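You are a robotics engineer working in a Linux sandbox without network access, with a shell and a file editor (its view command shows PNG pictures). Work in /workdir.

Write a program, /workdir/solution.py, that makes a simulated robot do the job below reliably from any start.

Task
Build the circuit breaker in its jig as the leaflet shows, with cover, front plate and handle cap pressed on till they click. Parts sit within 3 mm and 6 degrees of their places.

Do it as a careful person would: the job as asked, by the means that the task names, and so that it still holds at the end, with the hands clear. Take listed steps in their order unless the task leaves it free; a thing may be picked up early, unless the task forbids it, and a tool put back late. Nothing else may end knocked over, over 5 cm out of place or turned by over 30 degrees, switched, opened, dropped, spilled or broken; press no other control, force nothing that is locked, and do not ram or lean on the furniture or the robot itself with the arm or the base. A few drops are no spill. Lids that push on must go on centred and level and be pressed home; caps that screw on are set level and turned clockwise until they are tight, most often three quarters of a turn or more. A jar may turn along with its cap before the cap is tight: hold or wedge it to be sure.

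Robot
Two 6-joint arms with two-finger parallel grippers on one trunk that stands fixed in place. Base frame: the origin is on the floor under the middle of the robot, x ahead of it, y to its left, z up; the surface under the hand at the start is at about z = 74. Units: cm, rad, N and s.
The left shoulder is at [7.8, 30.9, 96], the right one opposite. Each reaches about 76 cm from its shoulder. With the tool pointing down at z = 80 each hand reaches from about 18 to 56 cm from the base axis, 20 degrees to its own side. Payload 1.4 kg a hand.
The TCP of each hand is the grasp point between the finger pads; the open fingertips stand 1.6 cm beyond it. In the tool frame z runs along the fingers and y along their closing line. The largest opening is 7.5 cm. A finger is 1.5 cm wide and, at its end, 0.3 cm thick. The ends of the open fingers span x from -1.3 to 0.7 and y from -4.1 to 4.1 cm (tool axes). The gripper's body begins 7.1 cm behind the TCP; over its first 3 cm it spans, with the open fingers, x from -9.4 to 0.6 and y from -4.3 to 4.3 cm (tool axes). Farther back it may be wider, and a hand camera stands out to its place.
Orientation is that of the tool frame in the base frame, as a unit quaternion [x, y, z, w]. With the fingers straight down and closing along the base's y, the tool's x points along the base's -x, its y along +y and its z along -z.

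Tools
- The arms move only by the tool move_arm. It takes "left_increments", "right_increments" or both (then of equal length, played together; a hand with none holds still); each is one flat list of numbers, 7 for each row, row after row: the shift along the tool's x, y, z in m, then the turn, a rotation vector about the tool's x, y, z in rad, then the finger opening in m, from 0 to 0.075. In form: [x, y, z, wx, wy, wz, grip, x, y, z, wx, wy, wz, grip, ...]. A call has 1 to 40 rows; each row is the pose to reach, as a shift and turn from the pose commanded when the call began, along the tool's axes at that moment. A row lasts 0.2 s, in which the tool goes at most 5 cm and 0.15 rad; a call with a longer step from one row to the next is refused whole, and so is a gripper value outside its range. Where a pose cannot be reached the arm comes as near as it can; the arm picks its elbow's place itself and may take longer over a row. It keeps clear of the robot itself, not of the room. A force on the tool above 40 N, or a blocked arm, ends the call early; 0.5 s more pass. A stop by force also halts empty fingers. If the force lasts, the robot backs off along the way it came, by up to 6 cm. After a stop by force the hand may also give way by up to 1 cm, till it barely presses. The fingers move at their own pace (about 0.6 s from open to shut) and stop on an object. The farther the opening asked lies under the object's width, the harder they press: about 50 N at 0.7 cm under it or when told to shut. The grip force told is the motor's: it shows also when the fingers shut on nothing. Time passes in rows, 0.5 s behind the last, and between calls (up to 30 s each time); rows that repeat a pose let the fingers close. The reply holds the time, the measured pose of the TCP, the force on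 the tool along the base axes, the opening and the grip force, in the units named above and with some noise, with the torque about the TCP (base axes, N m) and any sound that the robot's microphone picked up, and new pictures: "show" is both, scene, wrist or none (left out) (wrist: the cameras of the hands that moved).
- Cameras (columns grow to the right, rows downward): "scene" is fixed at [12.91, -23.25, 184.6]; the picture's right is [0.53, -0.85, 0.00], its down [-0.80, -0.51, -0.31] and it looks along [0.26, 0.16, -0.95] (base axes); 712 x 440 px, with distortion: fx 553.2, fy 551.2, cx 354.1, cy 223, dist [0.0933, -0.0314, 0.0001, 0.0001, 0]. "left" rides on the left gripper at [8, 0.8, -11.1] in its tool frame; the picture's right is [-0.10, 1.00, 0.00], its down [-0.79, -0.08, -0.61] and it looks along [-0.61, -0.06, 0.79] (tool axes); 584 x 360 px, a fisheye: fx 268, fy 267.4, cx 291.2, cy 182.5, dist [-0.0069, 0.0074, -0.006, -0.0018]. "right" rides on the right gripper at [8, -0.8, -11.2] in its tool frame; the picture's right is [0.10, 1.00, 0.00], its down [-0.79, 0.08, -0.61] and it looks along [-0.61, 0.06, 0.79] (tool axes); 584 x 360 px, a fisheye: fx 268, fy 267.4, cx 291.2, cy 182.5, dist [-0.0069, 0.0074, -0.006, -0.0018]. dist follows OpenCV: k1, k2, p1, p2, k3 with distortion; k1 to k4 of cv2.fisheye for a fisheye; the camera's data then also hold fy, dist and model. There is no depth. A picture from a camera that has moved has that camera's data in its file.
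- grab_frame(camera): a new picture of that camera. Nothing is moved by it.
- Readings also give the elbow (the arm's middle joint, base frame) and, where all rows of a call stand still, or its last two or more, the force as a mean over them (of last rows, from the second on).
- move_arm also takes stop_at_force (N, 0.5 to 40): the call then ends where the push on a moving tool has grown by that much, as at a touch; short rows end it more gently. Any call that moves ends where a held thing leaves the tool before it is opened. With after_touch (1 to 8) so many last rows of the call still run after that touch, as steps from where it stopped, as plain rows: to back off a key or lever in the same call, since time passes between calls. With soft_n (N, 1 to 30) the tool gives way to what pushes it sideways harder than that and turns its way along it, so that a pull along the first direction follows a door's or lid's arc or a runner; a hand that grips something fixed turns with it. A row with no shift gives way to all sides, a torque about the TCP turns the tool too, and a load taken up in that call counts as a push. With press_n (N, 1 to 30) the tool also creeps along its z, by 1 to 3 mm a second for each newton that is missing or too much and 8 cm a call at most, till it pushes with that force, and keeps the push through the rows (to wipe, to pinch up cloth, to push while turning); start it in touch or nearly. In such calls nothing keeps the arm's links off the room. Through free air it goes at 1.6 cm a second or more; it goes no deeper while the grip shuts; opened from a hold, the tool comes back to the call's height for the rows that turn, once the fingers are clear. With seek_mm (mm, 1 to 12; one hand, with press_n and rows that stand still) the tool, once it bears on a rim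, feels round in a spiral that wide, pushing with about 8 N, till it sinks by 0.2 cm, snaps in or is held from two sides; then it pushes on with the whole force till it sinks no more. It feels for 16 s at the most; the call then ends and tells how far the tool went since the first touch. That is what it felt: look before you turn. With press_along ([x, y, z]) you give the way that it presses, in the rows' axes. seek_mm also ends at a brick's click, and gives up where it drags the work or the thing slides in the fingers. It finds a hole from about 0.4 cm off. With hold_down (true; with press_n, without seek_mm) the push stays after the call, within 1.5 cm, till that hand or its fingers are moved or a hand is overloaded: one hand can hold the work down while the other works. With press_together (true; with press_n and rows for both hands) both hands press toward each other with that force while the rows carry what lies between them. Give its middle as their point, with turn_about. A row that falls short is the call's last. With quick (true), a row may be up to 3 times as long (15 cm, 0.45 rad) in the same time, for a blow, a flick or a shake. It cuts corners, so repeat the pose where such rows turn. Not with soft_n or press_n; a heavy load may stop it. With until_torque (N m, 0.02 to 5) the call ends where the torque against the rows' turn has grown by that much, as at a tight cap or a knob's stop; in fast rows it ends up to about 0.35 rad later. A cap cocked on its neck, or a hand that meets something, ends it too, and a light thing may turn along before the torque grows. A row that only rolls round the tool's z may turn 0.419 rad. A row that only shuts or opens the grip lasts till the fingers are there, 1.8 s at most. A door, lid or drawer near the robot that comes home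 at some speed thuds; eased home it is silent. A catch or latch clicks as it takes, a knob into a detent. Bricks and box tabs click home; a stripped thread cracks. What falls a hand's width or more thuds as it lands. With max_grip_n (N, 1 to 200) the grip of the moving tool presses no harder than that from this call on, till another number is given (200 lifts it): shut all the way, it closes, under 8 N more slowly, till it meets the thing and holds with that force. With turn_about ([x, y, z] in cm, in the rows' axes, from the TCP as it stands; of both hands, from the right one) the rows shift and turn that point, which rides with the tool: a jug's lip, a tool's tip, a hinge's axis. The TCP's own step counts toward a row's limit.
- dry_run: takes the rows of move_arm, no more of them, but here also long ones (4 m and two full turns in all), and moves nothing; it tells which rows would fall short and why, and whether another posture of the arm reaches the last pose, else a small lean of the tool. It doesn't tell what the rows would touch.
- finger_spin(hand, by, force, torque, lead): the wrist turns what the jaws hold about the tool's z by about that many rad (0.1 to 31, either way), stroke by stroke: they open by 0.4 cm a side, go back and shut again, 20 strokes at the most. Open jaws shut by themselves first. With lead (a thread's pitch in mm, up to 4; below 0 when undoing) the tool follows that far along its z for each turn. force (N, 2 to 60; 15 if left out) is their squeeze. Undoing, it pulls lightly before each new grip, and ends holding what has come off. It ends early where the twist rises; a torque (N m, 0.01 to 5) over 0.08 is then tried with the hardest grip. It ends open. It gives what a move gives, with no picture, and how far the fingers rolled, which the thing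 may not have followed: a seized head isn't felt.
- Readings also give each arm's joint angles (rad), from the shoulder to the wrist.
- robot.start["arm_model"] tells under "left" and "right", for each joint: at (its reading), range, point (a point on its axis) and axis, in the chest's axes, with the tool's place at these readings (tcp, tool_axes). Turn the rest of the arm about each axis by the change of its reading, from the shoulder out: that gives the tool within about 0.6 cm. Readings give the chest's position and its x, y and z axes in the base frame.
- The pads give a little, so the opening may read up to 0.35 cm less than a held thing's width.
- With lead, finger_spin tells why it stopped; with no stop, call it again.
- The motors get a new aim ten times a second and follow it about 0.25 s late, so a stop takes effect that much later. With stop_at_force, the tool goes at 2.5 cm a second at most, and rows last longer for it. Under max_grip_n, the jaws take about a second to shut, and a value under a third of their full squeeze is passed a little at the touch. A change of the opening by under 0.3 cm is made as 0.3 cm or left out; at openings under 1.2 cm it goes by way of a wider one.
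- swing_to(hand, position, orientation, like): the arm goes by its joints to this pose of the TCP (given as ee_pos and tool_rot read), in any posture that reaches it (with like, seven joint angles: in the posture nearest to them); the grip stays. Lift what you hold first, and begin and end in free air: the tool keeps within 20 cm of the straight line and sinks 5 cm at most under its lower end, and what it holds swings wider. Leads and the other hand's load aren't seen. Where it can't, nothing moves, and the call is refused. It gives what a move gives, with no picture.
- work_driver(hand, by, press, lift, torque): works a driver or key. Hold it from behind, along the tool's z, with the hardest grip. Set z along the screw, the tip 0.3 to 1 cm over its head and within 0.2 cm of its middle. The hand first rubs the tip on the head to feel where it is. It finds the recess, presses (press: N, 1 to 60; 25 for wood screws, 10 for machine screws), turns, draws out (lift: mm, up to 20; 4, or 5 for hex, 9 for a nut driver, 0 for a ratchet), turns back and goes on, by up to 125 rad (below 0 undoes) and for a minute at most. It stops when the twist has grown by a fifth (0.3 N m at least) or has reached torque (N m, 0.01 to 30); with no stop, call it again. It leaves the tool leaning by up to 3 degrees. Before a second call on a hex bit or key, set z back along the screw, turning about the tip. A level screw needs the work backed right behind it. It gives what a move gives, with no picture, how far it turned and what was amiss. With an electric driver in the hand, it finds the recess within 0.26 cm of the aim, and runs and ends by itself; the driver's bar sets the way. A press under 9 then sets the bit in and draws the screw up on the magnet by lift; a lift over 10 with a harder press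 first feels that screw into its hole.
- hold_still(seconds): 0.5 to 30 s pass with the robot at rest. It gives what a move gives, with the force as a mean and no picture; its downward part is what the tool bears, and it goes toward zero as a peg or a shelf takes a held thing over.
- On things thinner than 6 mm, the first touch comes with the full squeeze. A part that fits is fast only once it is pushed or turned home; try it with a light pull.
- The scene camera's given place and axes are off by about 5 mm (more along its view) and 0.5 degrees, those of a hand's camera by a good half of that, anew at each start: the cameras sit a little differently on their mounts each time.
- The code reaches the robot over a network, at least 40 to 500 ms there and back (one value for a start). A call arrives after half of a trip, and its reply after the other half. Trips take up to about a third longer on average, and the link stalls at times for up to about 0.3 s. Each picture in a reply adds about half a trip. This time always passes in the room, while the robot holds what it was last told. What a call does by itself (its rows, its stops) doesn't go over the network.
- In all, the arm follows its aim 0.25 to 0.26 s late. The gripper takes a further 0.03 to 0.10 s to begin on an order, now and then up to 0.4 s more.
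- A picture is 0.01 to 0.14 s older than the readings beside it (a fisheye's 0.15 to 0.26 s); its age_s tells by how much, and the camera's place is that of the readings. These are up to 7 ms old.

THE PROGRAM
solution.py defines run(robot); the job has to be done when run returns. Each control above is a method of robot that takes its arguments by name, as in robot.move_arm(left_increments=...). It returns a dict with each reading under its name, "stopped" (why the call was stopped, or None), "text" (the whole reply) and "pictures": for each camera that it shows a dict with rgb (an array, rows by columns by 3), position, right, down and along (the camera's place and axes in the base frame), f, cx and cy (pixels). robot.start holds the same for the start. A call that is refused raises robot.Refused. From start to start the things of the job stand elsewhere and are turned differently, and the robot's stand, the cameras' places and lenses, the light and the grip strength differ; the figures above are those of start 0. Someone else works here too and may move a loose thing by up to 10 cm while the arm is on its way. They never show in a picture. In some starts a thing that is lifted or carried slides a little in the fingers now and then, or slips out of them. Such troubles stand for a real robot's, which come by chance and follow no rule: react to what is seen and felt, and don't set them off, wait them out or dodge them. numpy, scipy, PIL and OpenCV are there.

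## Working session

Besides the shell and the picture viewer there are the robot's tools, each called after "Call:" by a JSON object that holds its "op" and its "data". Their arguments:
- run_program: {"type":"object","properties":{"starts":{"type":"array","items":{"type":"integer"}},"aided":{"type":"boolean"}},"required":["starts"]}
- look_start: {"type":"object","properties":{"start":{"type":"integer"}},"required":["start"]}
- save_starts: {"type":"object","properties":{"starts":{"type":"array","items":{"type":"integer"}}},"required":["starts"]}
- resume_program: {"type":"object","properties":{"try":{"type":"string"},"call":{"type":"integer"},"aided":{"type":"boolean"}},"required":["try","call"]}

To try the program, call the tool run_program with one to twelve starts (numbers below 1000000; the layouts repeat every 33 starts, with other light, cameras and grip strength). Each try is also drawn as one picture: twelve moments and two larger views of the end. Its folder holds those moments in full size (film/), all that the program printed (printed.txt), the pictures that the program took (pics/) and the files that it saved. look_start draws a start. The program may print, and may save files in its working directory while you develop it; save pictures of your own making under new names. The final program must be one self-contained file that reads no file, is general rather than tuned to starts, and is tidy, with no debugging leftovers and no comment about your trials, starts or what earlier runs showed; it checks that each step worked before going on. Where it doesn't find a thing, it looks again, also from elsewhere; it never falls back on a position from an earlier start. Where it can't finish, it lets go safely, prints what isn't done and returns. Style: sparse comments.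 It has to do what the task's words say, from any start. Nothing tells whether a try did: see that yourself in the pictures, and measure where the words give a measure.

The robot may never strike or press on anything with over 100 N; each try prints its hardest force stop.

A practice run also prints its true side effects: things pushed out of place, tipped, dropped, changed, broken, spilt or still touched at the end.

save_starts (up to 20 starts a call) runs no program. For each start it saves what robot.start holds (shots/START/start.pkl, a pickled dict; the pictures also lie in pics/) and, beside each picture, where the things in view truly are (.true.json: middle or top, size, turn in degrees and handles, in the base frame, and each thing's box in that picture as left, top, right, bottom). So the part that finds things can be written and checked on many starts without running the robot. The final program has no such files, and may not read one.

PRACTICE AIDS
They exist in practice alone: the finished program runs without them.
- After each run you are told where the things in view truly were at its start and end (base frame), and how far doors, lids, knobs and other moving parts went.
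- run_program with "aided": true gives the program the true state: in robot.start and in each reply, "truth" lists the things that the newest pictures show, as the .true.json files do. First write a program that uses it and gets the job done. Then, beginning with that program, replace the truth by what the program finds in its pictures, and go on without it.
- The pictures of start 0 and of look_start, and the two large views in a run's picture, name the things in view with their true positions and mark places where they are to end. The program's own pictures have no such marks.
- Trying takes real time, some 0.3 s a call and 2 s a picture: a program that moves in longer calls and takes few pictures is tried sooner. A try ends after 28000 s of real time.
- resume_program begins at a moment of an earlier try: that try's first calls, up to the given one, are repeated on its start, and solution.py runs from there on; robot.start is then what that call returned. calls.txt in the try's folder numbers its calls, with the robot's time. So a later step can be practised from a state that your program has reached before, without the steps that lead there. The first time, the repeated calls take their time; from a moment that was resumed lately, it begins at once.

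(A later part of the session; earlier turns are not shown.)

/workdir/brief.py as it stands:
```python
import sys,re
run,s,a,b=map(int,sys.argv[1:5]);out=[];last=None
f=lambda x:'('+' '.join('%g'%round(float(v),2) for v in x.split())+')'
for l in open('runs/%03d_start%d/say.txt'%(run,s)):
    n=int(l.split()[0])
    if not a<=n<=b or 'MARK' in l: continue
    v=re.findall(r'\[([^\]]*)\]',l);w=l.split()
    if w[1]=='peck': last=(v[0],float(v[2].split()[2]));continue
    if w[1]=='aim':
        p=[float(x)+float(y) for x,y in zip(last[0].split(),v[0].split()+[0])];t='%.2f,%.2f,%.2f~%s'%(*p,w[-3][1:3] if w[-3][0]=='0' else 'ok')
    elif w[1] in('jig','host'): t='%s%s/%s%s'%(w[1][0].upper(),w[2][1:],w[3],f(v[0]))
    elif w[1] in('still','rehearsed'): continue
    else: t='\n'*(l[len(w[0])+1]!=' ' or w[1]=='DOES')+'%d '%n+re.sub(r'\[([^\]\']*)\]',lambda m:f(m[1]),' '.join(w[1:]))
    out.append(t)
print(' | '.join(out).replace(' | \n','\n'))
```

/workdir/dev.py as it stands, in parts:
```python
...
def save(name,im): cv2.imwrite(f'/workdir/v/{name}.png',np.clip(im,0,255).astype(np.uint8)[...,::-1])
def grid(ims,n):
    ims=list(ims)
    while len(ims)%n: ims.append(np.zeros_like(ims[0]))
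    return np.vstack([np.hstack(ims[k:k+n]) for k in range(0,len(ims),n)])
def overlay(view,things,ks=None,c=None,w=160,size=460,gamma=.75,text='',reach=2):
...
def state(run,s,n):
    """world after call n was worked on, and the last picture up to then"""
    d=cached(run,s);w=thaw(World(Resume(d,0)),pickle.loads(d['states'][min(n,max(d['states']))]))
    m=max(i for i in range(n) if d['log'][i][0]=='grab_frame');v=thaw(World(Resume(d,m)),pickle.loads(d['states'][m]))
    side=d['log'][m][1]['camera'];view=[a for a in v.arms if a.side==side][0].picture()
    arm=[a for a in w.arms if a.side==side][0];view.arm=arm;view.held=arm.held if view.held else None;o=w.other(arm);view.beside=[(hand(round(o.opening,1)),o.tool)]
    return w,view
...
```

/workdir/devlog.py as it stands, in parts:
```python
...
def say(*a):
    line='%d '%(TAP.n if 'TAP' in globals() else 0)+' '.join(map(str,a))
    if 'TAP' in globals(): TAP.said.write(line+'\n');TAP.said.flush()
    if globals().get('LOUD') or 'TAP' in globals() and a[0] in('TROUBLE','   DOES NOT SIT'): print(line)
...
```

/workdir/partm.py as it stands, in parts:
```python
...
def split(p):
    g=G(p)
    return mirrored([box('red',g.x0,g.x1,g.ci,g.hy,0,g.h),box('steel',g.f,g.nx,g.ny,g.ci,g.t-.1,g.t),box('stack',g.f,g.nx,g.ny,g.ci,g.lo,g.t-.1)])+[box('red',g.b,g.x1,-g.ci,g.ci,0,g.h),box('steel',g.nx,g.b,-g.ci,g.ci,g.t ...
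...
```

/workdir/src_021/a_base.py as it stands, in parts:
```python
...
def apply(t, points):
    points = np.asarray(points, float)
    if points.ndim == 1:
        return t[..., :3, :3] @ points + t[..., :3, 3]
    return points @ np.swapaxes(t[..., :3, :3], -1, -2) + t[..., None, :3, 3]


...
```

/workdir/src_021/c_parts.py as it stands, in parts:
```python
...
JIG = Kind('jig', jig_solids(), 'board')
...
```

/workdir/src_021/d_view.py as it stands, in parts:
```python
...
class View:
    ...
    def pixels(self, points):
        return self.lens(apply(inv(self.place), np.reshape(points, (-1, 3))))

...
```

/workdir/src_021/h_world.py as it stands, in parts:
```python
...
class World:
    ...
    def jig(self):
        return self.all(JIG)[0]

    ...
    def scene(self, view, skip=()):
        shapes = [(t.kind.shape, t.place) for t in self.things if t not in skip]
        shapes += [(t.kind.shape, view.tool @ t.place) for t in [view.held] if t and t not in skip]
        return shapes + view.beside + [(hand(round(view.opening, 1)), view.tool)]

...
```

```bash
cd /workdir && python3 brief.py 21 25 385 520 | cut -c1-1600
```

```text
385 at (0.29 0.01 -0.45) (0.03 0.63 -0.14) (-1.3 0 8.9) | 386 at (0.3 0.03 -0.36) (0.04 0.24 -0.04) (-1.1 0.4 8.2) | 387 grip 2.11 of 2.18 | 388 held 0.45 (0.03 -0.01 0.01) (0 0 0) bias 0.21 | J.79/50(0.01 0.06 -0.08) | H.84/19(0.13 0.01 -0) | 392 hand 0.91 (-0.01 -0 -0.03) (0.01 1.4 0.01) moved 0.02 | -0.47,0.31,1.06~.0 | J.70/48(0.02 0.06 -0.1) | H.89/19(0.13 -0.01 -0) | 394 hand 0.97 (-0.03 -0.01 -0.02) (0.02 1.32 0.02) moved 0.02 | -0.27,0.21,1.03~.0 | -0.27,0.18,1.04~.0 | -0.15,0.13,1.05~.0 | J.80/64(0.02 0.06 -0.1) | H.63/19(0.13 -0.02 -0) | 398 hand 0.94 (-0.02 -0.01 -0.02) (0.01 1.25 0.01) moved 0.02 | -0.10,0.07,1.07~.0 | -0.04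,0.11,1.05~.0 | 0.01,0.09,1.06~.0 | J.73/73(0.02 0.06 -0.1) | H.69/16(0.13 -0.02 -0) | 402 hand 0.97 (-0.01 -0.01 -0.03) (0.02 1.32 0.01) moved 0.03 | 0.03,0.06,1.07~.0 | 0.37,-0.20,0.18~.7 | 406 SHORT out of reach, approached as far as the arm can: row 7 (row 7: the arm would meet the robot's body; short by 0.7 cm and 0.017 rad) | 406 pressed 20 (-0.1 0.3 19.7) False | 407 SHORT out of reach, approached as far as the arm can: row 2 (row 2: the arm would meet the robot's body; short by 1.0 cm and 0.035 rad) | 407 pressed 29 (-0.4 0.1 19.3) False | 408 SHORT out of reach, approached as far as the arm can: row 1 (row 1: the arm would meet the robot's body; short by 2.4 cm and 0.087 rad) | 408 pressed 36 (0.1 -0.5 20.6) False | 409 end (-0.1 0.13 1.97)
412 DOES NOT SIT | 415 pressed 20 (-1.1 1.3 8.1) False | 416 SHORT out of reach, approached as far as the arm can: row 6 (row 6: the arm would meet the robot's body; short by 0.8 cm and 0.035 rad) | 416 pressed 29 (0.4 1.4 21.7) False | 417 SHORT out of reach, approached as far as the arm can: row 1 (row 1: the arm would meet the robot's body; short by 2.2 cm and 0.087 rad) | 417 pressed 36 (0.5 -0.4 21.8) False
420 DOES NOT SIT | 423 pressed 20 (0 -0.1 0.8) False | 424 pressed 29 (0.4 -0.7 18.4) False | 425 SHORT out of reach, approached as far as the arm can: row 2 (row 2: the arm would meet the robot's body; short by 0.6 cm and 0.017 rad) | 425 pressed 36 (-0.5 -1.3 19) False | J.00/0(-0 0 -0) | H.00/0(0.12 -0.05 0) | 429 sits 0.00 | J.14/83(-1.3 -0.18 0.24) | H.00/0(0.12 -0.05 0) | 433 sits 0.13 | J.73/58(-0.13 -0.04 0.04) | H.00/2(0.12 -0.05 0) | 437 sits 0.18 | J.82/168(-0.19 -0.06 -0.06) | H.09/5(0.12 -0.05 -0) | 441 sits 0.18 | 443 SHORT out of reach, approached as far as the arm can: row 1 (row 1: joint 4 at its end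 (1 is at the shoulder); short by 1.1 cm and 0.052 rad) | 444 SHORT out of reach, approached as far as the arm can: row 1 (row 1: joint 4 at its end (1 is at the shoulder); short by 2.1 cm and 0.087 rad)
444 TROUBLE the left hand does not get where it should | 445 SHORT out of reach, approached as far as the arm can: row 1 (row 1: joint 4 at its end (1 is at the shoulder); short by 2.4 cm and 0.087 rad)
447 TROUBLE the left hand does not get where it should | 459 looked again; missing ()
459 phase barrier (10.03 -1.7 1.31) phas (44 28) Ly35/35=3.1 | 464 sight 0.33+0.66 (0.22 0.04 0.04) 0.7 | 465 at (0.53 -0.11 -0.28) (1.18 2.3 0.18) (0.3 -0.2 1.1) | 466 at (0.17 -0.08 -0.13) (0.68 1.76 0.16) (0.3 1 1) | 467 grip 0.38 of 0.28 | 468 held 0.35 (-0.04 -0 0.02) (-0 -0.02 -0) bias 0.17 | J.90/27(-0.14 -0.4 0.02) | J.81/338(0.08 0.19 -0.02) | 474 side 0.61 (-0.2 0 0.05) (0 0 0) | 0.04,-0.21,2.23~.0 | J.00/0(-0 0 -0) | J.79/438(0.09 0.18 -0.07) | 478 side 0.48 (0.05 0 0.2) (0 -0.5 0) | 0.34,-0.31,2.42~.0 | 0.29,-0.39,2.43~.0 | 0.03,-0.26,2.44~.0 | J.00/0(-0 0 -0) | J.78/441(0.12 0.16 -0.07) | 483 side 0.46 (0 0 0.05) (0 0 0) | 0.01,-0.03,0.18~.9 | 485 end (-0.02 -0.13 0.18) | J.86/382(0.15 0.14 -0.05) | 489 side sits 0.32 (-0.05 0 -0.05) (0 3.5 0) | J.70/38(0.09 0.16 0.02) | 493 sits 0.79 | 493 off (0.11 0.01 0.05) (-2.73 2.03 0.54) misfit 14.5
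495 DOES NOT SIT | 498 pressed 8 (-2.3 1.1 10) False | J.86/377(0.14 0.2 -0.07) | 503 side sits 0.38 (-0 0 -0.05) (0 4.5 0)
503 phase barrier (10.03 1.7 1.31) phas (42 29) Ly30/30=2.3 | 508 sight 0.32+0.53 (0.07 0.08 -0.06) 0.9 | 509 at (0.06 -0.01 0.06) (0.37 0.59 0.04) (0.4 0 0.7) | 510 grip 0.38 of 0.28 | 511 held 0.29 (0 0 0) (0 0 0) bias 0.18 | J.91/49(0.01 -0.02 -0.13) | J.87/355(0.02 0.18 -0.08) | 516 side 0.63 (-0.05 0 0.1) (0 -1 0) | 0.04,-0.21,2.32~.0 | J.82/27(-0.14 -0.08 -0.08) | J.85/356(0.02 0.18 -0.08) | 519 side 0.05 (-0.04 0 -1.5) (0 1.5 0)
```

```bash
cd /workdir && python3 brief.py 21 25 300 385 | cut -c1-1400; python3 brief.py 21 32 0 9999 | cut -c1-900 | head -40
```

```text
301 sight 1.25+0.85 (0.03 0.04 0.22) -0.0 | 301 solved (-0 0 0.01) (0 0.01 0) | 302 at (-0.01 -0.03 -0.07) (-0.28 0.05 0.17) (0.3 -0.1 0.7) | 303 grip 3.58 of 3.56 | 304 held 0.76 (-0.05 -0.04 -0.04) (0.2 -0.01 -0.14) bias 0.24 | J.73/382(0.11 -0.12 -0.04) | 0.04,0.09,-0.11~.9 | 311 HEARD snap None | 311 pressed 20 (1.6 1.7 20.6) True | 312 end (0.04 0.05 -0.17) | J.79/579(0.05 -0.18 0.05) | 316 sits 0.88 | 316 off (0.04 0.1 -0.16) (0.01 -0.1 -0.13) misfit 0.8 | 318 sight 1.10+0.87 (-0.21 -0.14 -0.02) -0.3 | 318 solved (0 0.01 0) (-0 0 0) | 318 examine alarm switch (8.72 5.89)
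318 alarm switch (0 3.42 5.17) alar (43 -49) Rx0/0d0.1=1.3 | 321 sight 1.17+0.83 (-0.06 0 -0.04) -0.2 | 321 solved (-0 -0 0) (0 0 0) | 322 at (-0.09 -0.04 0.01) (-0.08 -0.08 -0.1) (-0.8 -0.2 1.6) | 323 grip 2.90 of 3.00 | 324 held 0.85 (-0.05 -0.01 0) (0.02 0.04 -0.08) bias 0.03 | J.64/225(0.04 -0.11 -0.08) | H.88/640(0.04 0.02 0) | 0.05,0.11,0.18~.9 | 329 end (0.14 0.02 0.11) | J.56/226(0.02 -0.06 0.08) | H.88/649(0.03 0 0) | 333 sits 0.93 | 333 off (0.01 -0.07 -0) (-4.23 -0.02 0.16) misfit 8.7 | 335 sight 0.97+0.75 (0.03 0.21 -0.17) -0.5 | 335 solved (0 0.01 0.01) (0.01 0 0) | 335 examine shunt release (7.23 8.52)
335 shunt release (0 -3.42 5.17) shun (24 -12) Rx10/10d0.2=2.0 | 338 sight 0.72+0.81 (-0.01 -0.21 -0.12) -0.1 | 338 solved (0.02 0.01 0.01) (0.02 0.02 0) | 339 at (-0.04 0.11 -0.29) (-0.19 0.03 -0.18) (-0.3 0 5.7) | 340 at (0.06 -0.03 -0.21) (-0.06 -0.32 -0.17) (-1.6 -0.6 6.6) | 341 grip 2.93 of 3.00 | 342 held 0.77 (-0.1 0.01 0) (0.06 -0.06 -0.33) bias -0.06 | J.74/335(0.02 -0.04 -0.04) | H.87/612(0.07 -0.01 0) | -0.00,0.03,0.03~.9 | 347 end (0.08 -0.02 -0.01) | J.71/343(-0.04 0.13 0.06) | H.89/616(0.08 0 0) | 351 sits 0.81 | 351 off (-0.05 0.23 0.36) (5.84 -0.08 0.59) misfit 15.9 | J.73/567(0.02 0.02 0) | H.90/637(0.05 0.02 0) | 353 sits 0.49 | 353 off (-0.03 0.07 0.09) (2.42 0.22 0.25) misfit 5.5
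353 front plate (0 0 6.4) fron (36 -40) Rx0/0=1.2 | 356 sight 1.15+0.74 (0.09 0.07 0.02) -0.3 | 356 solved (0 -0 -0) (-0 -0 0) | 357 at (0 0.07 0.08) (-0 0.22 -0.09) (0.4 0.6 0.4) | 358 grip 5.33 of 5.40 | 359 held 0.65 (-0.06 -0.02 -0.02) (0.1 -0.06 -0.05) bias 0.07 | J.76/465(0.07 -0.12 -0.03) | H.85/495(0.05 0.01 0) | 0.02,0.06,-0.07~.9 | 366 HEARD snap None | 366 pressed 20 (-1.7 0.5 20.4) True | 367 end (0.06 -0.05 -0.14) | J.81/549(-0 -0.06 0.07) | H.87/484(0.04 0.01 0) | 371 sits 0.73 | 371 off (-0.02 -0.2 -0.02) (2.58 -0.47 -0.35) misfit 14.1 | 371 examine handle cap (0 0 0 0) | 375 sight 1.12+1.00 (0.01 -0.1 0.37) -1.0 | 375 solved (-0 0 -0.02) (-0.01 -0.03 -0.01) | 375 examine handle cap (0 -1.18 0 0) | 377 sight 1.28+1.00 (-0.11 -0.09 0.43) 0.7 | 377 solved (0 0 -0.02) (0.03 0.02 -0.01) | 377 examine handle cap (0 -1.18 0 -1.46) | 379 sight 1.19+1.00 (-0.02 0.2 0.41) 0.1 | 379 solved (0.01 -0.01 0.03) (0.03 -0 -0) | 379 examine handle cap (-1.5 -2.68 0 -1.46)
379 handle cap (-0.02 0 7.9) hand (24 23) Ly40/50=5.4 | 382 sight 1.31+0.98 (-0.37 0.04 0.39) -0.3 | 382 solved (0.1 -0.04 -0.01) (0.13 -0.06 0.01) | 383 at (0.46 -0.05 -0.29) (0.23 0.44 -0.09) (-2.1 1.3 4.2) | 384 at (0.25 0.01 -0.47) (-0.1 0.55 -0.18) (-0.7 -0.3 6.4) | 385 at (0.29 0.01 -0.45) (0.03 0.63 -0.14) (-1.3 0 8.9)

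40 fixed contact (5.16 0 1.31) fixe (45 16) Ly0/0>(44 11)=9.5 | 43 sight 0.65+0.62 (-0.25 -0.23 0.3) 0.1 | 43 solved (0.1 -0.03 0) (0.11 -0.02 0) | 44 at (0.06 0.02 0.03) (0.39 0.11 -0.19) (0.3 -0.2 1.3) | 45 grip 1.92 of 2.00 | 46 held 0.92 (-0.08 -0 0.03) (0.01 -0.16 0.23) bias 0.27 | 50 down (-0.02 0.05 -0.06) (-0.2 0.7 3.9)
53 fixed contact (5.16 0 1.31) fixe (44 11) Ry45/45d0.2=8.0 | 57 sight 0.94+0.87 (-0.25 -0.11 0.41) 0.5 | 57 solved (0.02 0.02 -0.04) (0.01 -0.07 -0.03) | 58 at (0.12 0.01 0.05) (-0.03 -0.09 -0.2) (-0.9 0.4 1.2) | 59 grip 1.92 of 2.00 | 60 held 0.78 (-0.13 0.07 -0.23) (-0.02 -0.34 0.31) bias 0.45 | J.68/648(-0.1 -0.18 -0.08)
63 TROUBLE the fixed contact sits badly in the fingers | 66 hand 0.62 (0.12 -0.03 0.11) (-0.11 -0.44 -0.17) moved 0.16 | 67 down (0.13 0.04 0.47) (-1.3 -0.1 5.9)
70 fixed contact (5.16 0 1.31) fixe (42 4) Ry40/40d0.2=8.3 | 73 sight 0.72+0.85 (-0.26 0.19 0.31) 0.4 | 73 solved (0.01 0.07 -0.06) (-0.1 0.11 -0.01) | 74 at (-0.02 0.05 0) (-0.09 -0.18 0.38) (0.1 -0.3 1.5) | 75 grip 1.92 of 2.00 | 76 held 0.82 (-0.09 0.02 -0.12) (-0.11 -0.42 -0.82) bias 0.42 | J.60/701(-0.07 -0.33 0.03) | 0.09,0.08,0.48~.2 | J.57/716(0.02 -0.4 -0.06) | 0.18,0.08,0.46~.1 | 0.10,0.10,0.51~.2 | 0.48,0.52,2.31~.0 | J.69/706(-0.06 -0.36 -0.02) | 0.04,0.04,0.47~.4 | 0.18,0.02,0.44~.2 | 0.12,-0.00,0.49~.3 | J.58/728(-0 -0.35 -0.07) | 0.15,0.02,0.50~.2 | 0.05,0.01,0.46~.5 | 99 end (0.03 -0.35 0.42) | J.70/754(-0.13 -0.23 0.13) | 103 sits 0.83 | 103 off (-0.21 0.01 0.33) (0.39 6.08 -0.58) misfit 45.9 | J.77/905(0.03 -0.25 0.05) | 106 sits 0.83 | 106 off (-0.17 0.06 0.28) (0.35 5.12 -1.12) misfit 45.7
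108 DOES NOT SIT | 111 pressed 8 (-2.4 -2.7 6.5) False | J.68/743(-0.24 -0.26 0.21) | 115 sits 0.79 | 115 off (-0.87 0 0.32) (0.34 5.65 -0.17) misfit 54.6 | J.74/919(0.04 -0.24 0.07) | 118 sits 0.79 | 118 off (-0.84 0.06 0.27) (0.32 4.98 -0.86) misfit 74.8
120 DOES NOT SIT | 123 pressed 8 (0.5 -0.2 6.9) False | J.67/655(-0.26 -0.37 0.2) | 127 sits 0.50 | 127 off (0.53 0.15 -0.64) (-0.8 1.28 -0.78) misfit 24.4 | J.75/911(-0.05 -0.3 -0) | 130 sits 0.80 | 130 off (-0.19 0.23 -0.26) (-0.03 2.92 -1.29) misfit 32.7 | 133 at (-0.54 0.2 -0.23) (-0.14 -0.36 0.29) (0.2 -0.3 1.6) | 134 at (-0.19 0.02 -0.08) (-0.21 -0.36 0.07) (-0.3 0.7 1.8) | 135 grip 1.89 of 2.00 | 136 held 0.54 (0.16 -0.12 -0.14) (0.02 -0.06 -0.41) bias 0.22
136 TROUBLE the fixed contact does not sit right | 140 hand 0.42 (0.06 -0.05 -0.05) (-0.12 0.88 -0.33) moved 0.07 | 141 down (0.15 0.09 0.18) (-2 -1.5 4.9)
144 fixed contact (5.16 0 1.31) fixe (42 4) Ry45/45d0.2=8.5 | 147 sight 0.67+0.83 (-1.34 -0.97 0.53) -0.5 | 147 solved (0.08 0.06 -0.13) (-0.07 -0.04 -0.04) | 148 at (-0.01 0.03 0.1) (0.02 0.07 0.15) (-0.8 -0.1 0.3) | 149 grip 1.92 of 2.00 | 150 held 0.77 (-0.14 0.05 -0.21) (-0.12 -0.29 -0.65) bias 0.46 | J.72/716(0.04 0.04 -0.14)
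153 TROUBLE the fixed contact sits badly in the fingers | 157 down (0.13 0.13 0.18) (-3.3 -1.1 6)
160 fixed contact (5.16 0 1.31) fixe (42 4) Ry40/40d0.2=8.7 | 163 sight 0.79+0.85 (-0.38 -0.11 0.39) 0.2 | 163 solved (0.06 0.08 -0.04) (0.01 0.05 -0.02) | 164 at (-0.1 0.08 0) (-0.01 -0.17 0.14) (-0.4 0.5 1.9) | 165 grip 1.92 of 2.00 | 166 held 0.81 (-0.02 0.03 -0.15) (-0.05 -0.13 -0.44) bias 0.39 | J.71/738(-0 -0.17 -0.07) | 0.30,0.11,0.28~.2 | J.64/696(-0.02 -0.08 -0.06) | 0.39,0.01,0.30~.1 | 0.32,0.09,0.31~.1 | 0.51,0.36,2.32~.0 | J.72/695(-0 -0.19 -0.06) | 0.31,0.10,0.32~.3 | 0.38,0.05,0.30~.3 | 0.40,0.09,0.29~.2 | J.64/713(-0.01 -0.12 -0.06) | 0.40,-0.00,0.34~.2 | 0.43,0.03,0.33~.1 | 0.25,0.08,0.42~.2 | J.67/720(0.01 -0.09 -0.07) | -0.30,0.35,2.36~.0 | 0.51,-0.05,0.53~.0 | 0.48,-0.05,0.33~.1 | J.68/663(0.01 -0.12 -0.01) | 1.18,0.58,2.27~.0 | 0.50,0.01,0.27~.2 | 0.45,-0.07,0.29~.3 | J.66/666(-0.02 -0.17 -0.06) | 0.50,0.02,0.28~.1 | 0.41,0.09,0.28~.4 | 0.50,0.01,0.28~.1 | J.64/687(0.
222 TROUBLE the fixed contact does not go in | 226 down (0.13 -0.03 0.05) (-1.3 1.1 2.6)
229 fixed contact (5.16 0 1.31) fixe (44 11) Ry45/45d0.2=9.1 | 232 sight 0.74+0.93 (-0.35 -0.09 0.26) -0.3 | 232 solved (-0 -0.01 -0.01) (-0.03 -0.02 -0.01) | 233 at (-0.24 -0.05 -0) (0.03 -0.4 -0.18) (-1.1 0.3 1.3) | 234 grip 1.92 of 2.00 | 235 held 0.79 (-0.05 0.07 -0.12) (-0.04 -0.03 0.53) bias 0.37 | J.70/645(0.11 0.18 -0.11) | 0.30,0.09,0.16~.6 | J.71/631(0.05 0.2 -0.09) | 0.39,0.14,0.13~.4 | 0.42,0.07,0.21~.2 | 0.38,0.10,0.18~.2 | J.71/644(0.05 0.2 -0.12) | 0.35,0.06,0.19~.1 | 0.35,0.08,0.16~.1 | 0.40,0.06,0.19~.1 | J.63/634(0.05 0.18 -0.12) | 0.39,0.07,0.19~.1 | 0.36,0.11,0.19~.1 | 0.37,0.14,0.20~.0 | J.69/598(0.02 0.17 -0.13) | 0.42,0.14,0.18~.0 | 0.43,0.11,0.19~.0 | 0.39,0.10,0.19~.0 | J.65/616(0.01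 0.18 -0.1) | 271 hand 0.83 (-0.02 -0.02 -0.08) (-0.26 0.67 -0.34) moved 0.05 | 0.60,0.46,2.29~.0 | 0.53,0.06,0.17~.2 | 0.46,0.08,0.16~.2 | J.69/606(0.02 0.15 -0.11) | 277 hand 0.81 (
284 fixed contact (5.16 3.4 1.31) fixe (40 -3) Ly45/45d0.2=10.2 | 288 sight 0.80+0.84 (-0 -0.03 0.14) -0.0 | 288 solved (0.06 -0.02 0.01) (0.06 -0.04 0.01) | 289 at (-0.01 -0.01 0.04) (0.09 -0.14 0.05) (0 1 1.7) | 290 grip 1.92 of 2.00 | 291 held 0.77 (-0.26 -0.01 0.01) (-0 -0.29 -0.16) bias 0.36 | J.74/705(-0.05 -0.03 -0.09)
294 TROUBLE the fixed contact sits badly in the fingers | 298 down (0.04 0.07 0.24) (-3.9 2.1 6.4)
301 fixed contact (5.16 3.4 1.31) fixe (41 3) Ly45/45d0.2=10.8 | 304 sight 0.70+0.85 (-0.43 -0.08 0.28) -0.4 | 304 solved (-0 0 -0.07) (-0.11 0.02 -0.01) | 305 at (0.04 0.04 -0.02) (-0 -0.13 0.04) (0.1 0.2 1.4) | 306 grip 1.92 of 2.00 | 307 held 0.74 (-0.21 -0.02 -0.03) (0.03 0.04 -0.23) bias 0.37 | J.71/701(-0.08 -0.02 0.01) | 0.08,-0.13,0.52~.1 | J.63/693(-0.08 -0 -0.02) | 0.07,-0.13,0.52~.1 | 0.24,-0.14,0.54~.0 | 0.10,-0.09,0.50~.1 | J.64/668(-0.06 0.1 -0.05) | 0.19,-0.18,0.54~.0 | 0.11,-0.11,0.52~.1 | 0.00,-0.10,0.50~.3 | J.61/675(-0.01 0.09 -0.05) | 0.23,-0.19,0.54~.0 | 0.15,-0.19,0.52~.0 | 0.09,-0.12,0.51~.2 | J.64/692(-0.11 0.1 -0.01) | 0.07,-0.13,0.46~.2 | 0.12,-0.14,0.52~.1 | 0.39,-0.27,0.55~.0 | J.64/660(-0.08 0.08 -0.02) | 0.10,-0.16,0.47~.2 | 0.06,-0.14,0.46~.4 | 0.13,-0.14,0.45~.3 | J.64/698(-0.11 0.08 -0.02) | 0.13,-0.14,0.46~.3 | 0.22,-0.16,0.43~.2 | 0.13,-0.14,0.43~.4 | J
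375 DOES NOT SIT | 378 pressed 8 (1.4 -0.5 7.9) False | J.50/635(0.27 0.16 0.02) | 382 sits 0.52 | 382 off (0.03 0.11 0.01) (0.23 0.26 1.78) misfit 2.1 | J.51/638(0.36 0.07 -0.06)
382 fixed contact (5.16 -3.4 1.31) fixe (53 37) Lx10/10>(40 18)=9.7 | 385 sight 1.20+0.94 (-0.01 -0.14 0.31) -0.9 | 385 solved (0 0 0.01) (-0 -0.01 0) | 386 at (-0.14 0.13 -0.26) (-0.72 -0.01 -0.1) (2.7 0.9 0.7) | 387 at (0.09 0.05 -0.04) (-0.45 0.04 0.05) (-0.7 0.4 2.3) | 388 grip 1.43 of 1.48 | 389 held 0.88 (-0.06 -0.07 -0.03) (0.07 0.04 -0.07) bias 0.30 | 393 down (-0.07 0.03 -0.01) (-1.4 0.7 4.8)
396 fixed contact (5.16 -3.4 1.31) fixe (40 18) Ry40/40d0.2=7.9 | 400 sight 1.04+0.83 (-0.24 0.08 0.37) 0.3 | 400 solved (0 -0 -0.02) (-0.01 -0.03 -0.01) | 401 at (0.03 -0.11 -0.01) (-0.02 -0.24 -0.21) (-0.5 0.3 0.4) | 402 grip 1.92 of 2.00 | 403 held 0.79 (-0.06 0.08 -0.12) (-0.08 -0.22 0.31) bias 0.40 | J.70/614(0.07 0.11 -0.05) | -0.01,-0.01,0.45~.5 | J.61/674(0.02 0.09 -0.06) | -0.01,-0.07,0.46~.5 | -0.04,-0.07,0.42~.5 | 0.14,0.04,0.43~.3 | J.62/682(0.07 0.04 -0.09) | 0.07,-0.09,0.43~.4 | 0.32,0.09,0.47~.0 | 0.32,0.10,0.45~.0 | J.66/668(0 0.02 -0.08) | 424 HEARD None stopped in row 18 (right hand): the held thing left the tool; the commanded pose is now the measured one
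424 TROUBLE the fixed contact slipped out of the fingers | 433 looked again; missing ['fixed contact'] | 450 looked everywhere; missing ['fixed contact']
450 TROUBLE no fixed contact is to be seen | 468 looked everywhere; missing ['fixed contact']
468 TROUBLE no fixed contact is to be seen | 486 looked everywhere; missing ['fixed contact']
486 TROUBLE no fixed contact is to be seen | 504 looked everywhere; missing ['fixed contact']
504 TROUBLE no fixed contact is to be seen | 522 looked everywhere; missing ['fixed contact']
522 TROUBLE no fixed contact is to be seen | 540 looked everywhere; missing ['fixed contact']
540 TROUBLE no fixed contact is to be seen
```

```bash
cd /workdir && ./py <<'E'
import dev;dev.LOUD=False
ims=[]
for n in (81,84,88,90,92,118):
    w,v=state(21,22,n)
    c=v.pixels(apply(w.jig.place,(5,1.7,3)))[0]
    ims.append(overlay(v,[(JIG.shape,w.jig.place)]+w.scene(v,[w.jig]),[],c,200,400,text=str(n)))
save('a',grid(ims,3))
E
```

```text
(no output)
```

View /workdir/v/a.png

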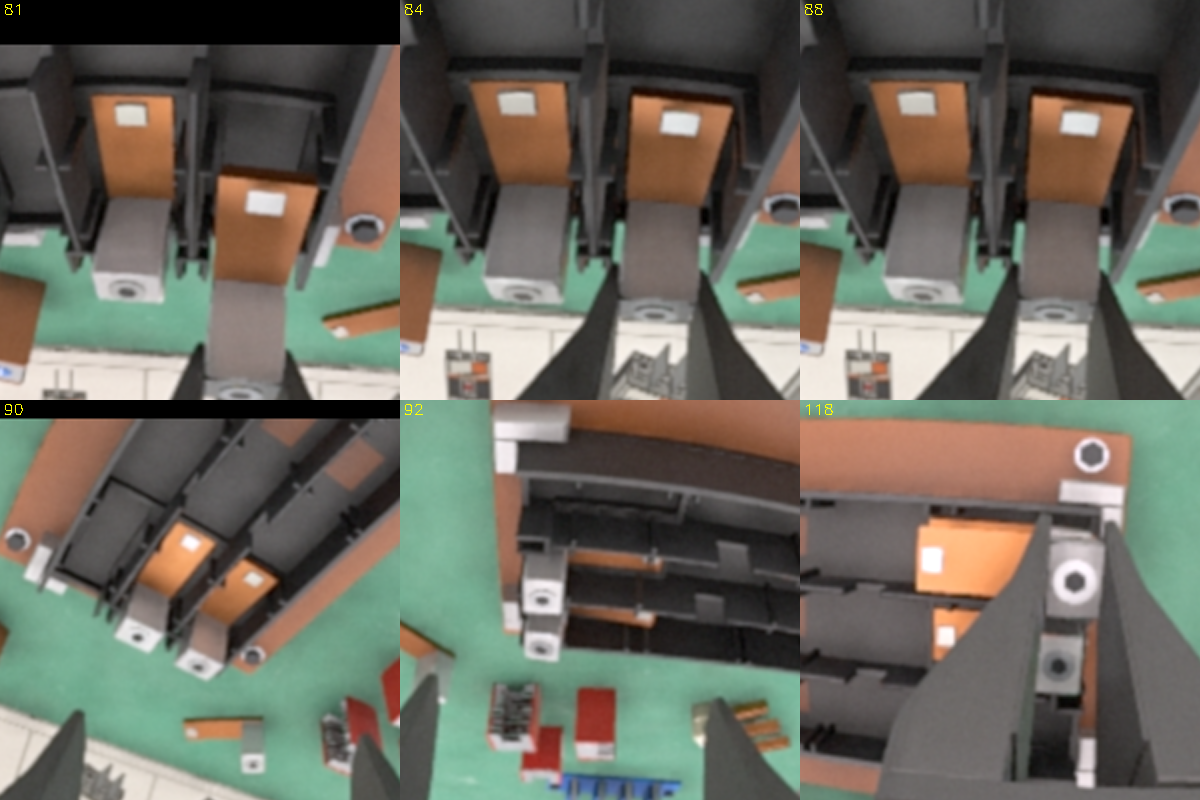

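```bash
cd /workdir && for f in runs/01[6-9]_* runs/02*_*; do [ -f $f/say.txt ] && grep -n "slipped" $f/say.txt | while IFS=: read n rest; do echo "$f $(echo $rest | cut -c1-60) || $(sed -n "$((n-2))p" $f/say.txt | cut -c1-60 | tr -s ' ') || $(sed -n "$((n-1))p" $f/say.txt | cut -c1-50| tr -s ' ')"; done; done; echo; grep -H "moved 0\.[2-9]\|moved [1-9]" runs/02*/say.txt | cut -c6-130 | tr -s ' ' | head -40
```

```text
runs/016_start38 172 TROUBLE the splitter pack slipped out of the fingers || 171 held 0.81 [-0.06 0.02 0.04] [-0.01 0.24 0.04] bia || 172 HEARD None stopped in row 5 (right hand): t
runs/019_start4 504 TROUBLE the phase barrier slipped out of the fingers || 502 grip 0.38 of 0.28 || 503 held 0.48 [-0.03 0.04 0.01] [0.02 0. 0.
runs/020_start14 96 TROUBLE the splitter pack slipped out of the fingers || 95 held 0.67 [ 0.02 -0.01 -0.13] [-0.04 -0.17 -0.02] bias || 96 HEARD None stopped in row 7 (right hand): th
runs/020_start14 230 TROUBLE the trip unit slipped out of the fingers || 229 held 0.75 [-0.11 0.04 0.06] [ 0.07 0.03 -0.16] bia || 230 HEARD None stopped in row 5 (right hand): t
runs/020_start16 79 TROUBLE the fixed contact slipped out of the fingers || 78 held 0.77 [-0.06 -0.06 -0.17] [ 0.11 -0.24 -0.2 ] bias || 79 HEARD None stopped in row 5 (right hand): th
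runs/020_start16 136 TROUBLE the fixed contact slipped out of the fingers || 135 held 0.86 [-0.02 -0. -0.17] [ 0.06 -0.14 -0.04] bia || 136 HEARD None stopped in row 7 (right hand): t
runs/020_start16 298 TROUBLE the trip unit slipped out of the fingers || 297 held 0.64 [-0.53 0.05 0.08] [-0.04 0.08 0.19] bia || 298 HEARD None stopped in row 7 (right hand): t
runs/020_start22 306 TROUBLE the trip unit slipped out of the fingers || 305 held 0.68 [-17.31 2.12 20.37] [ 0.05 -0.44 -0.07]  || 306 HEARD None stopped in row 20 (right hand): 
runs/020_start32 183 TROUBLE the fixed contact slipped out of the fingers || 182 aim [0.12 0.04] through 0.05 drop 0.30 || 183 HEARD None stopped in row 15 (right hand): 
runs/021_start18 143 TROUBLE the splitter pack slipped out of the fingers || 142 held 0.77 [-0.22 -0.1 0.09] [-0.02 -0.06 0.03] bia || 143 HEARD None stopped in row 5 (left hand): th
runs/021_start22 86 TROUBLE the fixed contact slipped out of the fingers || 85 aim [ 0.08 -0. ] through 0.49 drop 0.26 || 86 HEARD None stopped in row 14 (right hand): t
runs/021_start25 81 TROUBLE the fixed contact slipped out of the fingers || 80 held 0.78 [ 0.12 0.1 -0.06] [-0.08 0.09 -0.09] bias || 81 HEARD None stopped in row 11 (left hand): th
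runs/021_start32 424 TROUBLE the fixed contact slipped out of the fingers || 423 still 0.56 of 0.56 || 424 HEARD None stopped in row 18 (right hand): 

020_start16/say.txt:44 hand 0.61 [ 0.26 -0.01 0.07] [ 0.04 -2.79 0.14] moved 0.20
020_start16/say.txt:167 hand 0.89 [0.12 0.01 0.41] [ 0.08 -2.38 0.15] moved 0.29
020_start19/say.txt:83 hand 0.76 [-0.71 -0.02 0.45] [ 0.01 10.79 -0.02] moved 0.20
020_start22/say.txt:159 hand 0.71 [ 0.2 -0.02 0.13] [-0.01 -0.02 0.01] moved 0.24
021_start16/say.txt:311 hand 0.77 [0.15 0.01 0.48] [-0.07 -2.55 -0.18] moved 0.30
021_start16/say.txt:345 hand 0.65 [ 0.01 -0. 0.49] [-0. 0.64 -0.04] moved 0.32
021_start17/say.txt:88 hand 0.90 [-0.18 -0.02 -0.26] [ 0.02 -0.4 -0.01] moved 0.29
021_start18/say.txt:52 hand 0.74 [ 0.39 -0.03 0.97] [ 0.06 5.91 -0.03] moved 0.94
021_start18/say.txt:128 hand 0.81 [-0.17 0.03 0.74] [-0.1 2.02 0.28] moved 0.37
021_start24/say.txt:224 hand 0.70 [ 0.31 -0.01 0.68] [-0.07 0.3 -0.09] moved 0.60
021_start25/say.txt:289 hand 0.71 [-0.01 0.01 0.32] [-0.08 1.04 -0.04] moved 0.20
```

```bash
cd /workdir && cat > stat_end.py <<'E'
import re,glob,sys,numpy as np,collections
np.set_printoptions(precision=2,suppress=True,linewidth=170)
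R=collections.defaultdict(list)
for f in sorted(sum([glob.glob('runs/%s_*/say.txt'%r) for r in sys.argv[1:]],[])):
    cur=None
    for l in open(f):
        m=re.match(r'\d+ ([a-z ]+) \[([^\]]*)\] \w+ \[.*([LR])([xyz])(\d+)/(\d+)(d[\d.]+)?=[\d.]+$',l.strip())
        if m: cur=dict(kind=m[1],ax=m[4],lean=int(m[6]),n=0,f=f[5:-8],arm=m[3]);continue
        if l[len(l.split()[0])+1]!=' ' and 'MARK' not in l and 'TROUBLE' not in l: cur=None
        if not cur: continue
        v=[np.array(x.split(),float) for x in re.findall(r'\[([^\]\']*)\]',l)];w=l.split()
        if w[1]=='peck': cur['p']=v[0]
        if w[1]=='aim': cur['n']+=1;cur['r']=cur['p']+np.r_[v[0],0]
        if w[1]=='end': R[cur['kind'],cur['ax'],min(cur['lean']//15*15,30) if cur['lean']<35 else 35].append((*cur['r'],cur['n']))
for k,v in sorted(R.items()):
    v=np.array(v);print(k,len(v),'mean',v[:,:3].mean(0),'sd',v[:,:3].std(0),'pecks %.1f max %d'%(v[:,3].mean(),v[:,3].max()))
E
python3 stat_end.py 019 020 021
```

```text
('alarm switch', 'x', 0) 16 mean [-0.01  0.02  0.28] sd [0.04 0.06 0.17] pecks 1.1 max 2
('contact crossbar', 'x', 0) 12 mean [-0.    0.06 -0.14] sd [0.06 0.07 0.07] pecks 1.0 max 1
('contact crossbar', 'x', 15) 1 mean [ 0.05 -0.03 -0.04] sd [0. 0. 0.] pecks 1.0 max 1
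('contact crossbar', 'x', 30) 2 mean [-0.01  0.05  0.04] sd [0.01 0.02 0.07] pecks 1.5 max 2
('contact crossbar', 'y', 0) 1 mean [-0.02 -0.07 -0.05] sd [0. 0. 0.] pecks 1.0 max 1
('contact crossbar', 'y', 15) 1 mean [ 0.1  -0.05 -0.11] sd [0. 0. 0.] pecks 1.0 max 1
('cover', 'x', 0) 12 mean [ 0.03  0.07 -0.03] sd [0.04 0.07 0.05] pecks 1.4 max 2
('cover', 'y', 0) 4 mean [0.05 0.01 0.46] sd [0.04 0.02 0.46] pecks 4.5 max 9
('fixed contact', 'x', 0) 27 mean [-0.04 -0.02  0.03] sd [0.03 0.06 0.09] pecks 1.4 max 7
('fixed contact', 'x', 15) 20 mean [-0.07  0.02  0.07] sd [0.04 0.04 0.13] pecks 2.0 max 5
('fixed contact', 'x', 30) 10 mean [-0.05  0.05  0.12] sd [0.05 0.1  0.16] pecks 3.2 max 10
('fixed contact', 'x', 35) 4 mean [-0.04  0.08  0.4 ] sd [0.04 0.11 0.18] pecks 4.0 max 5
('fixed contact', 'y', 35) 6 mean [ 0.22 -0.01  0.27] sd [0.17 0.05 0.14] pecks 10.3 max 24
('front plate', 'x', 0) 16 mean [0.03 0.02 0.02] sd [0.03 0.05 0.08] pecks 2.8 max 23
('handle cap', 'x', 0) 11 mean [0.02 0.01 0.18] sd [0.05 0.12 0.17] pecks 2.3 max 5
('handle cap', 'x', 15) 1 mean [-0.06 -0.08  0.15] sd [0. 0. 0.] pecks 1.0 max 1
('handle cap', 'y', 0) 1 mean [ 0.02 -0.04  0.2 ] sd [0. 0. 0.] pecks 1.0 max 1
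('handle cap', 'y', 35) 1 mean [ 0.37 -0.2   0.18] sd [0. 0. 0.] pecks 9.0 max 9
('phase barrier', 'y', 0) 17 mean [0.02 0.   0.06] sd [0.06 0.05 0.11] pecks 2.2 max 17
('phase barrier', 'y', 15) 5 mean [-0.04  0.02  0.18] sd [0.05 0.04 0.31] pecks 3.6 max 10
('phase barrier', 'y', 30) 8 mean [-0.01 -0.03 -0.01] sd [0.06 0.06 0.08] pecks 1.8 max 3
('phase barrier', 'y', 35) 17 mean [ 0.04 -0.01 -0.06] sd [0.07 0.08 0.19] pecks 2.8 max 11
('shunt release', 'x', 0) 15 mean [-0.    0.04  0.26] sd [0.04 0.1  0.18] pecks 1.7 max 7
('shunt release', 'x', 30) 1 mean [-0.05  0.13  0.27] sd [0. 0. 0.] pecks 1.0 max 1
('splitter pack', 'x', 0) 32 mean [-0.06 -0.    0.14] sd [0.06 0.08 0.22] pecks 1.1 max 2
('splitter pack', 'x', 15) 7 mean [-0.06  0.01  0.26] sd [0.06 0.09 0.3 ] pecks 1.1 max 2
('splitter pack', 'x', 30) 2 mean [-0.03 -0.06  0.01] sd [0.04 0.1  0.04] pecks 2.0 max 3
('splitter pack', 'y', 0) 12 mean [ 0.01 -0.02  0.14] sd [0.05 0.04 0.3 ] pecks 1.0 max 1
('splitter pack', 'y', 15) 3 mean [-0.01 -0.02  0.05] sd [0.03 0.03 0.04] pecks 1.0 max 1
('splitter pack', 'y', 30) 4 mean [0.17 0.05 0.16] sd [0.04 0.05 0.07] pecks 1.0 max 1
('splitter pack', 'y', 35) 3 mean [ 0.06 -0.    0.39] sd [0.11 0.06 0.4 ] pecks 1.0 max 1
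('toggle mechanism', 'x', 0) 3 mean [-0.06 -0.   -0.07] sd [0.04 0.14 0.04] pecks 1.7 max 2
('toggle mechanism', 'y', 0) 6 mean [ 0.   -0.04 -0.03] sd [0.04 0.04 0.06] pecks 1.0 max 1
('toggle mechanism', 'y', 15) 6 mean [-0.   -0.01  0.06] sd [0.05 0.04 0.07] pecks 1.3 max 3
('toggle mechanism', 'y', 30) 3 mean [-0.2   0.11  0.23] sd [0.13 0.06 0.07] pecks 1.7 max 3
('trip unit', 'x', 0) 15 mean [-0.06  0.07 -0.03] sd [0.03 0.08 0.1 ] pecks 1.3 max 3
('trip unit', 'x', 15) 3 mean [-0.02 -0.    0.18] sd [0.02 0.05 0.05] pecks 1.3 max 2
('trip unit', 'y', 0) 36 mean [ 0.04 -0.    0.37] sd [0.05 0.04 0.37] pecks 1.1 max 3
('trip unit', 'y', 15) 3 mean [0.11 0.03 0.63] sd [0.12 0.03 0.39] pecks 1.3 max 2
('trip unit', 'y', 30) 3 mean [0.1  0.05 0.58] sd [0.13 0.07 0.34] pecks 1.7 max 3
```

```bash
cd /workdir && cat src/e_chain.py | sed -n 1,200p | grep -n "def \|room" ; cat > stat_sight.py <<'E'
import re,glob,sys,numpy as np,collections
np.set_printoptions(precision=2,suppress=True,linewidth=170)
R=collections.defaultdict(list)
for f in sorted(sum([glob.glob('runs/%s_*/say.txt'%r) for r in sys.argv[1:]],[])):
    cur=None
    for l in open(f):
        m=re.match(r'\d+ ([a-z ]+) \[([^\]]*)\] \w+ \[[^\]]*\] ([LR])([xyz])(\d+)/(\d+)',l.strip())
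        if m: cur=dict(kind=m[1],ax=m[4],lean=int(m[5]));continue
        if not cur: continue
        v=[np.array(x.split(),float) for x in re.findall(r'\[([^\]\']*)\]',l)];w=l.split()
        if w[1]=='sight': cur['s']=v[0]
        if w[1]=='held' and 's' in cur:
            if np.abs(v[0]).max()<3: R[cur['kind'],min(cur['lean']//15*15,30) if cur['lean']<35 else 35].append((*cur['s'],*v[0],float(w[-1])))
            cur=None
for k,v in sorted(R.items()):
    v=np.array(v)
    if len(v)>4 and k[0][:3] in('fix','spl','tri','pha','han'): print(k,len(v),'sight z %.2f sd %.2f xy mad %.2f'%(v[:,2].mean(),v[:,2].std(),1.48*np.median(np.abs(v[:,:2]))),'held',v[:,3:6].mean(0),v[:,3:6].std(0),'bias %.2f %.2f'%(v[:,6].mean(),v[:,6].std()))
E
python3 stat_sight.py 021
```

```text
8:    def __init__(self, start, side):
24:    def inverse(self, t):
41:    def room(self, q):
45:    def within(self, q):
48:    def joints(self, q):
55:    def axes(self, q):
62:    def forward(self, q):
71:    def loads(self, q):
75:        def lever(joint, point):
('fixed contact', 0) 25 sight z 0.34 sd 0.12 xy mad 0.24 held [-0.03 -0.03 -0.03] [0.09 0.07 0.06] bias 0.33 0.08
('fixed contact', 15) 14 sight z 0.45 sd 0.22 xy mad 0.37 held [-0.   -0.03 -0.07] [0.04 0.09 0.06] bias 0.42 0.11
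('fixed contact', 30) 7 sight z 0.33 sd 0.28 xy mad 0.36 held [ 0.01 -0.06 -0.07] [0.04 0.1  0.1 ] bias 0.39 0.22
('fixed contact', 35) 20 sight z 0.29 sd 0.14 xy mad 0.31 held [-0.12  0.01 -0.07] [0.09 0.06 0.1 ] bias 0.38 0.06
('handle cap', 0) 10 sight z 0.24 sd 0.19 xy mad 0.39 held [-0.    0.01 -0.  ] [0.06 0.01 0.06] bias 0.27 0.15
('handle cap', 35) 10 sight z 0.35 sd 0.16 xy mad 0.17 held [-0.11 -0.01  0.06] [0.11 0.02 0.15] bias 0.24 0.11
('phase barrier', 0) 13 sight z 0.14 sd 0.05 xy mad 0.12 held [-0.   -0.01 -0.  ] [0.09 0.01 0.02] bias 0.12 0.04
('phase barrier', 35) 15 sight z 0.18 sd 0.09 xy mad 0.30 held [-0.12 -0.    0.02] [0.09 0.02 0.08] bias 0.17 0.04
('splitter pack', 0) 28 sight z 0.20 sd 0.16 xy mad 0.24 held [-0.01 -0.01 -0.03] [0.07 0.03 0.05] bias 0.17 0.09
('splitter pack', 15) 6 sight z 0.11 sd 0.16 xy mad 0.20 held [-0.04  0.01 -0.  ] [0.07 0.03 0.03] bias 0.17 0.08
('splitter pack', 30) 6 sight z 0.01 sd 0.04 xy mad 0.30 held [-0.05 -0.02  0.01] [0.03 0.03 0.06] bias 0.13 0.03
('splitter pack', 35) 6 sight z -0.01 sd 0.11 xy mad 0.38 held [-0.07 -0.01 -0.03] [0.09 0.04 0.07] bias 0.17 0.06
('trip unit', 0) 24 sight z -0.23 sd 0.10 xy mad 0.18 held [-0.04  0.02 -0.03] [0.04 0.02 0.04] bias -0.12 0.07
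('trip unit', 15) 7 sight z -0.12 sd 0.08 xy mad 0.13 held [-0.08 -0.01 -0.1 ] [0.12 0.02 0.04] bias -0.01 0.05
```

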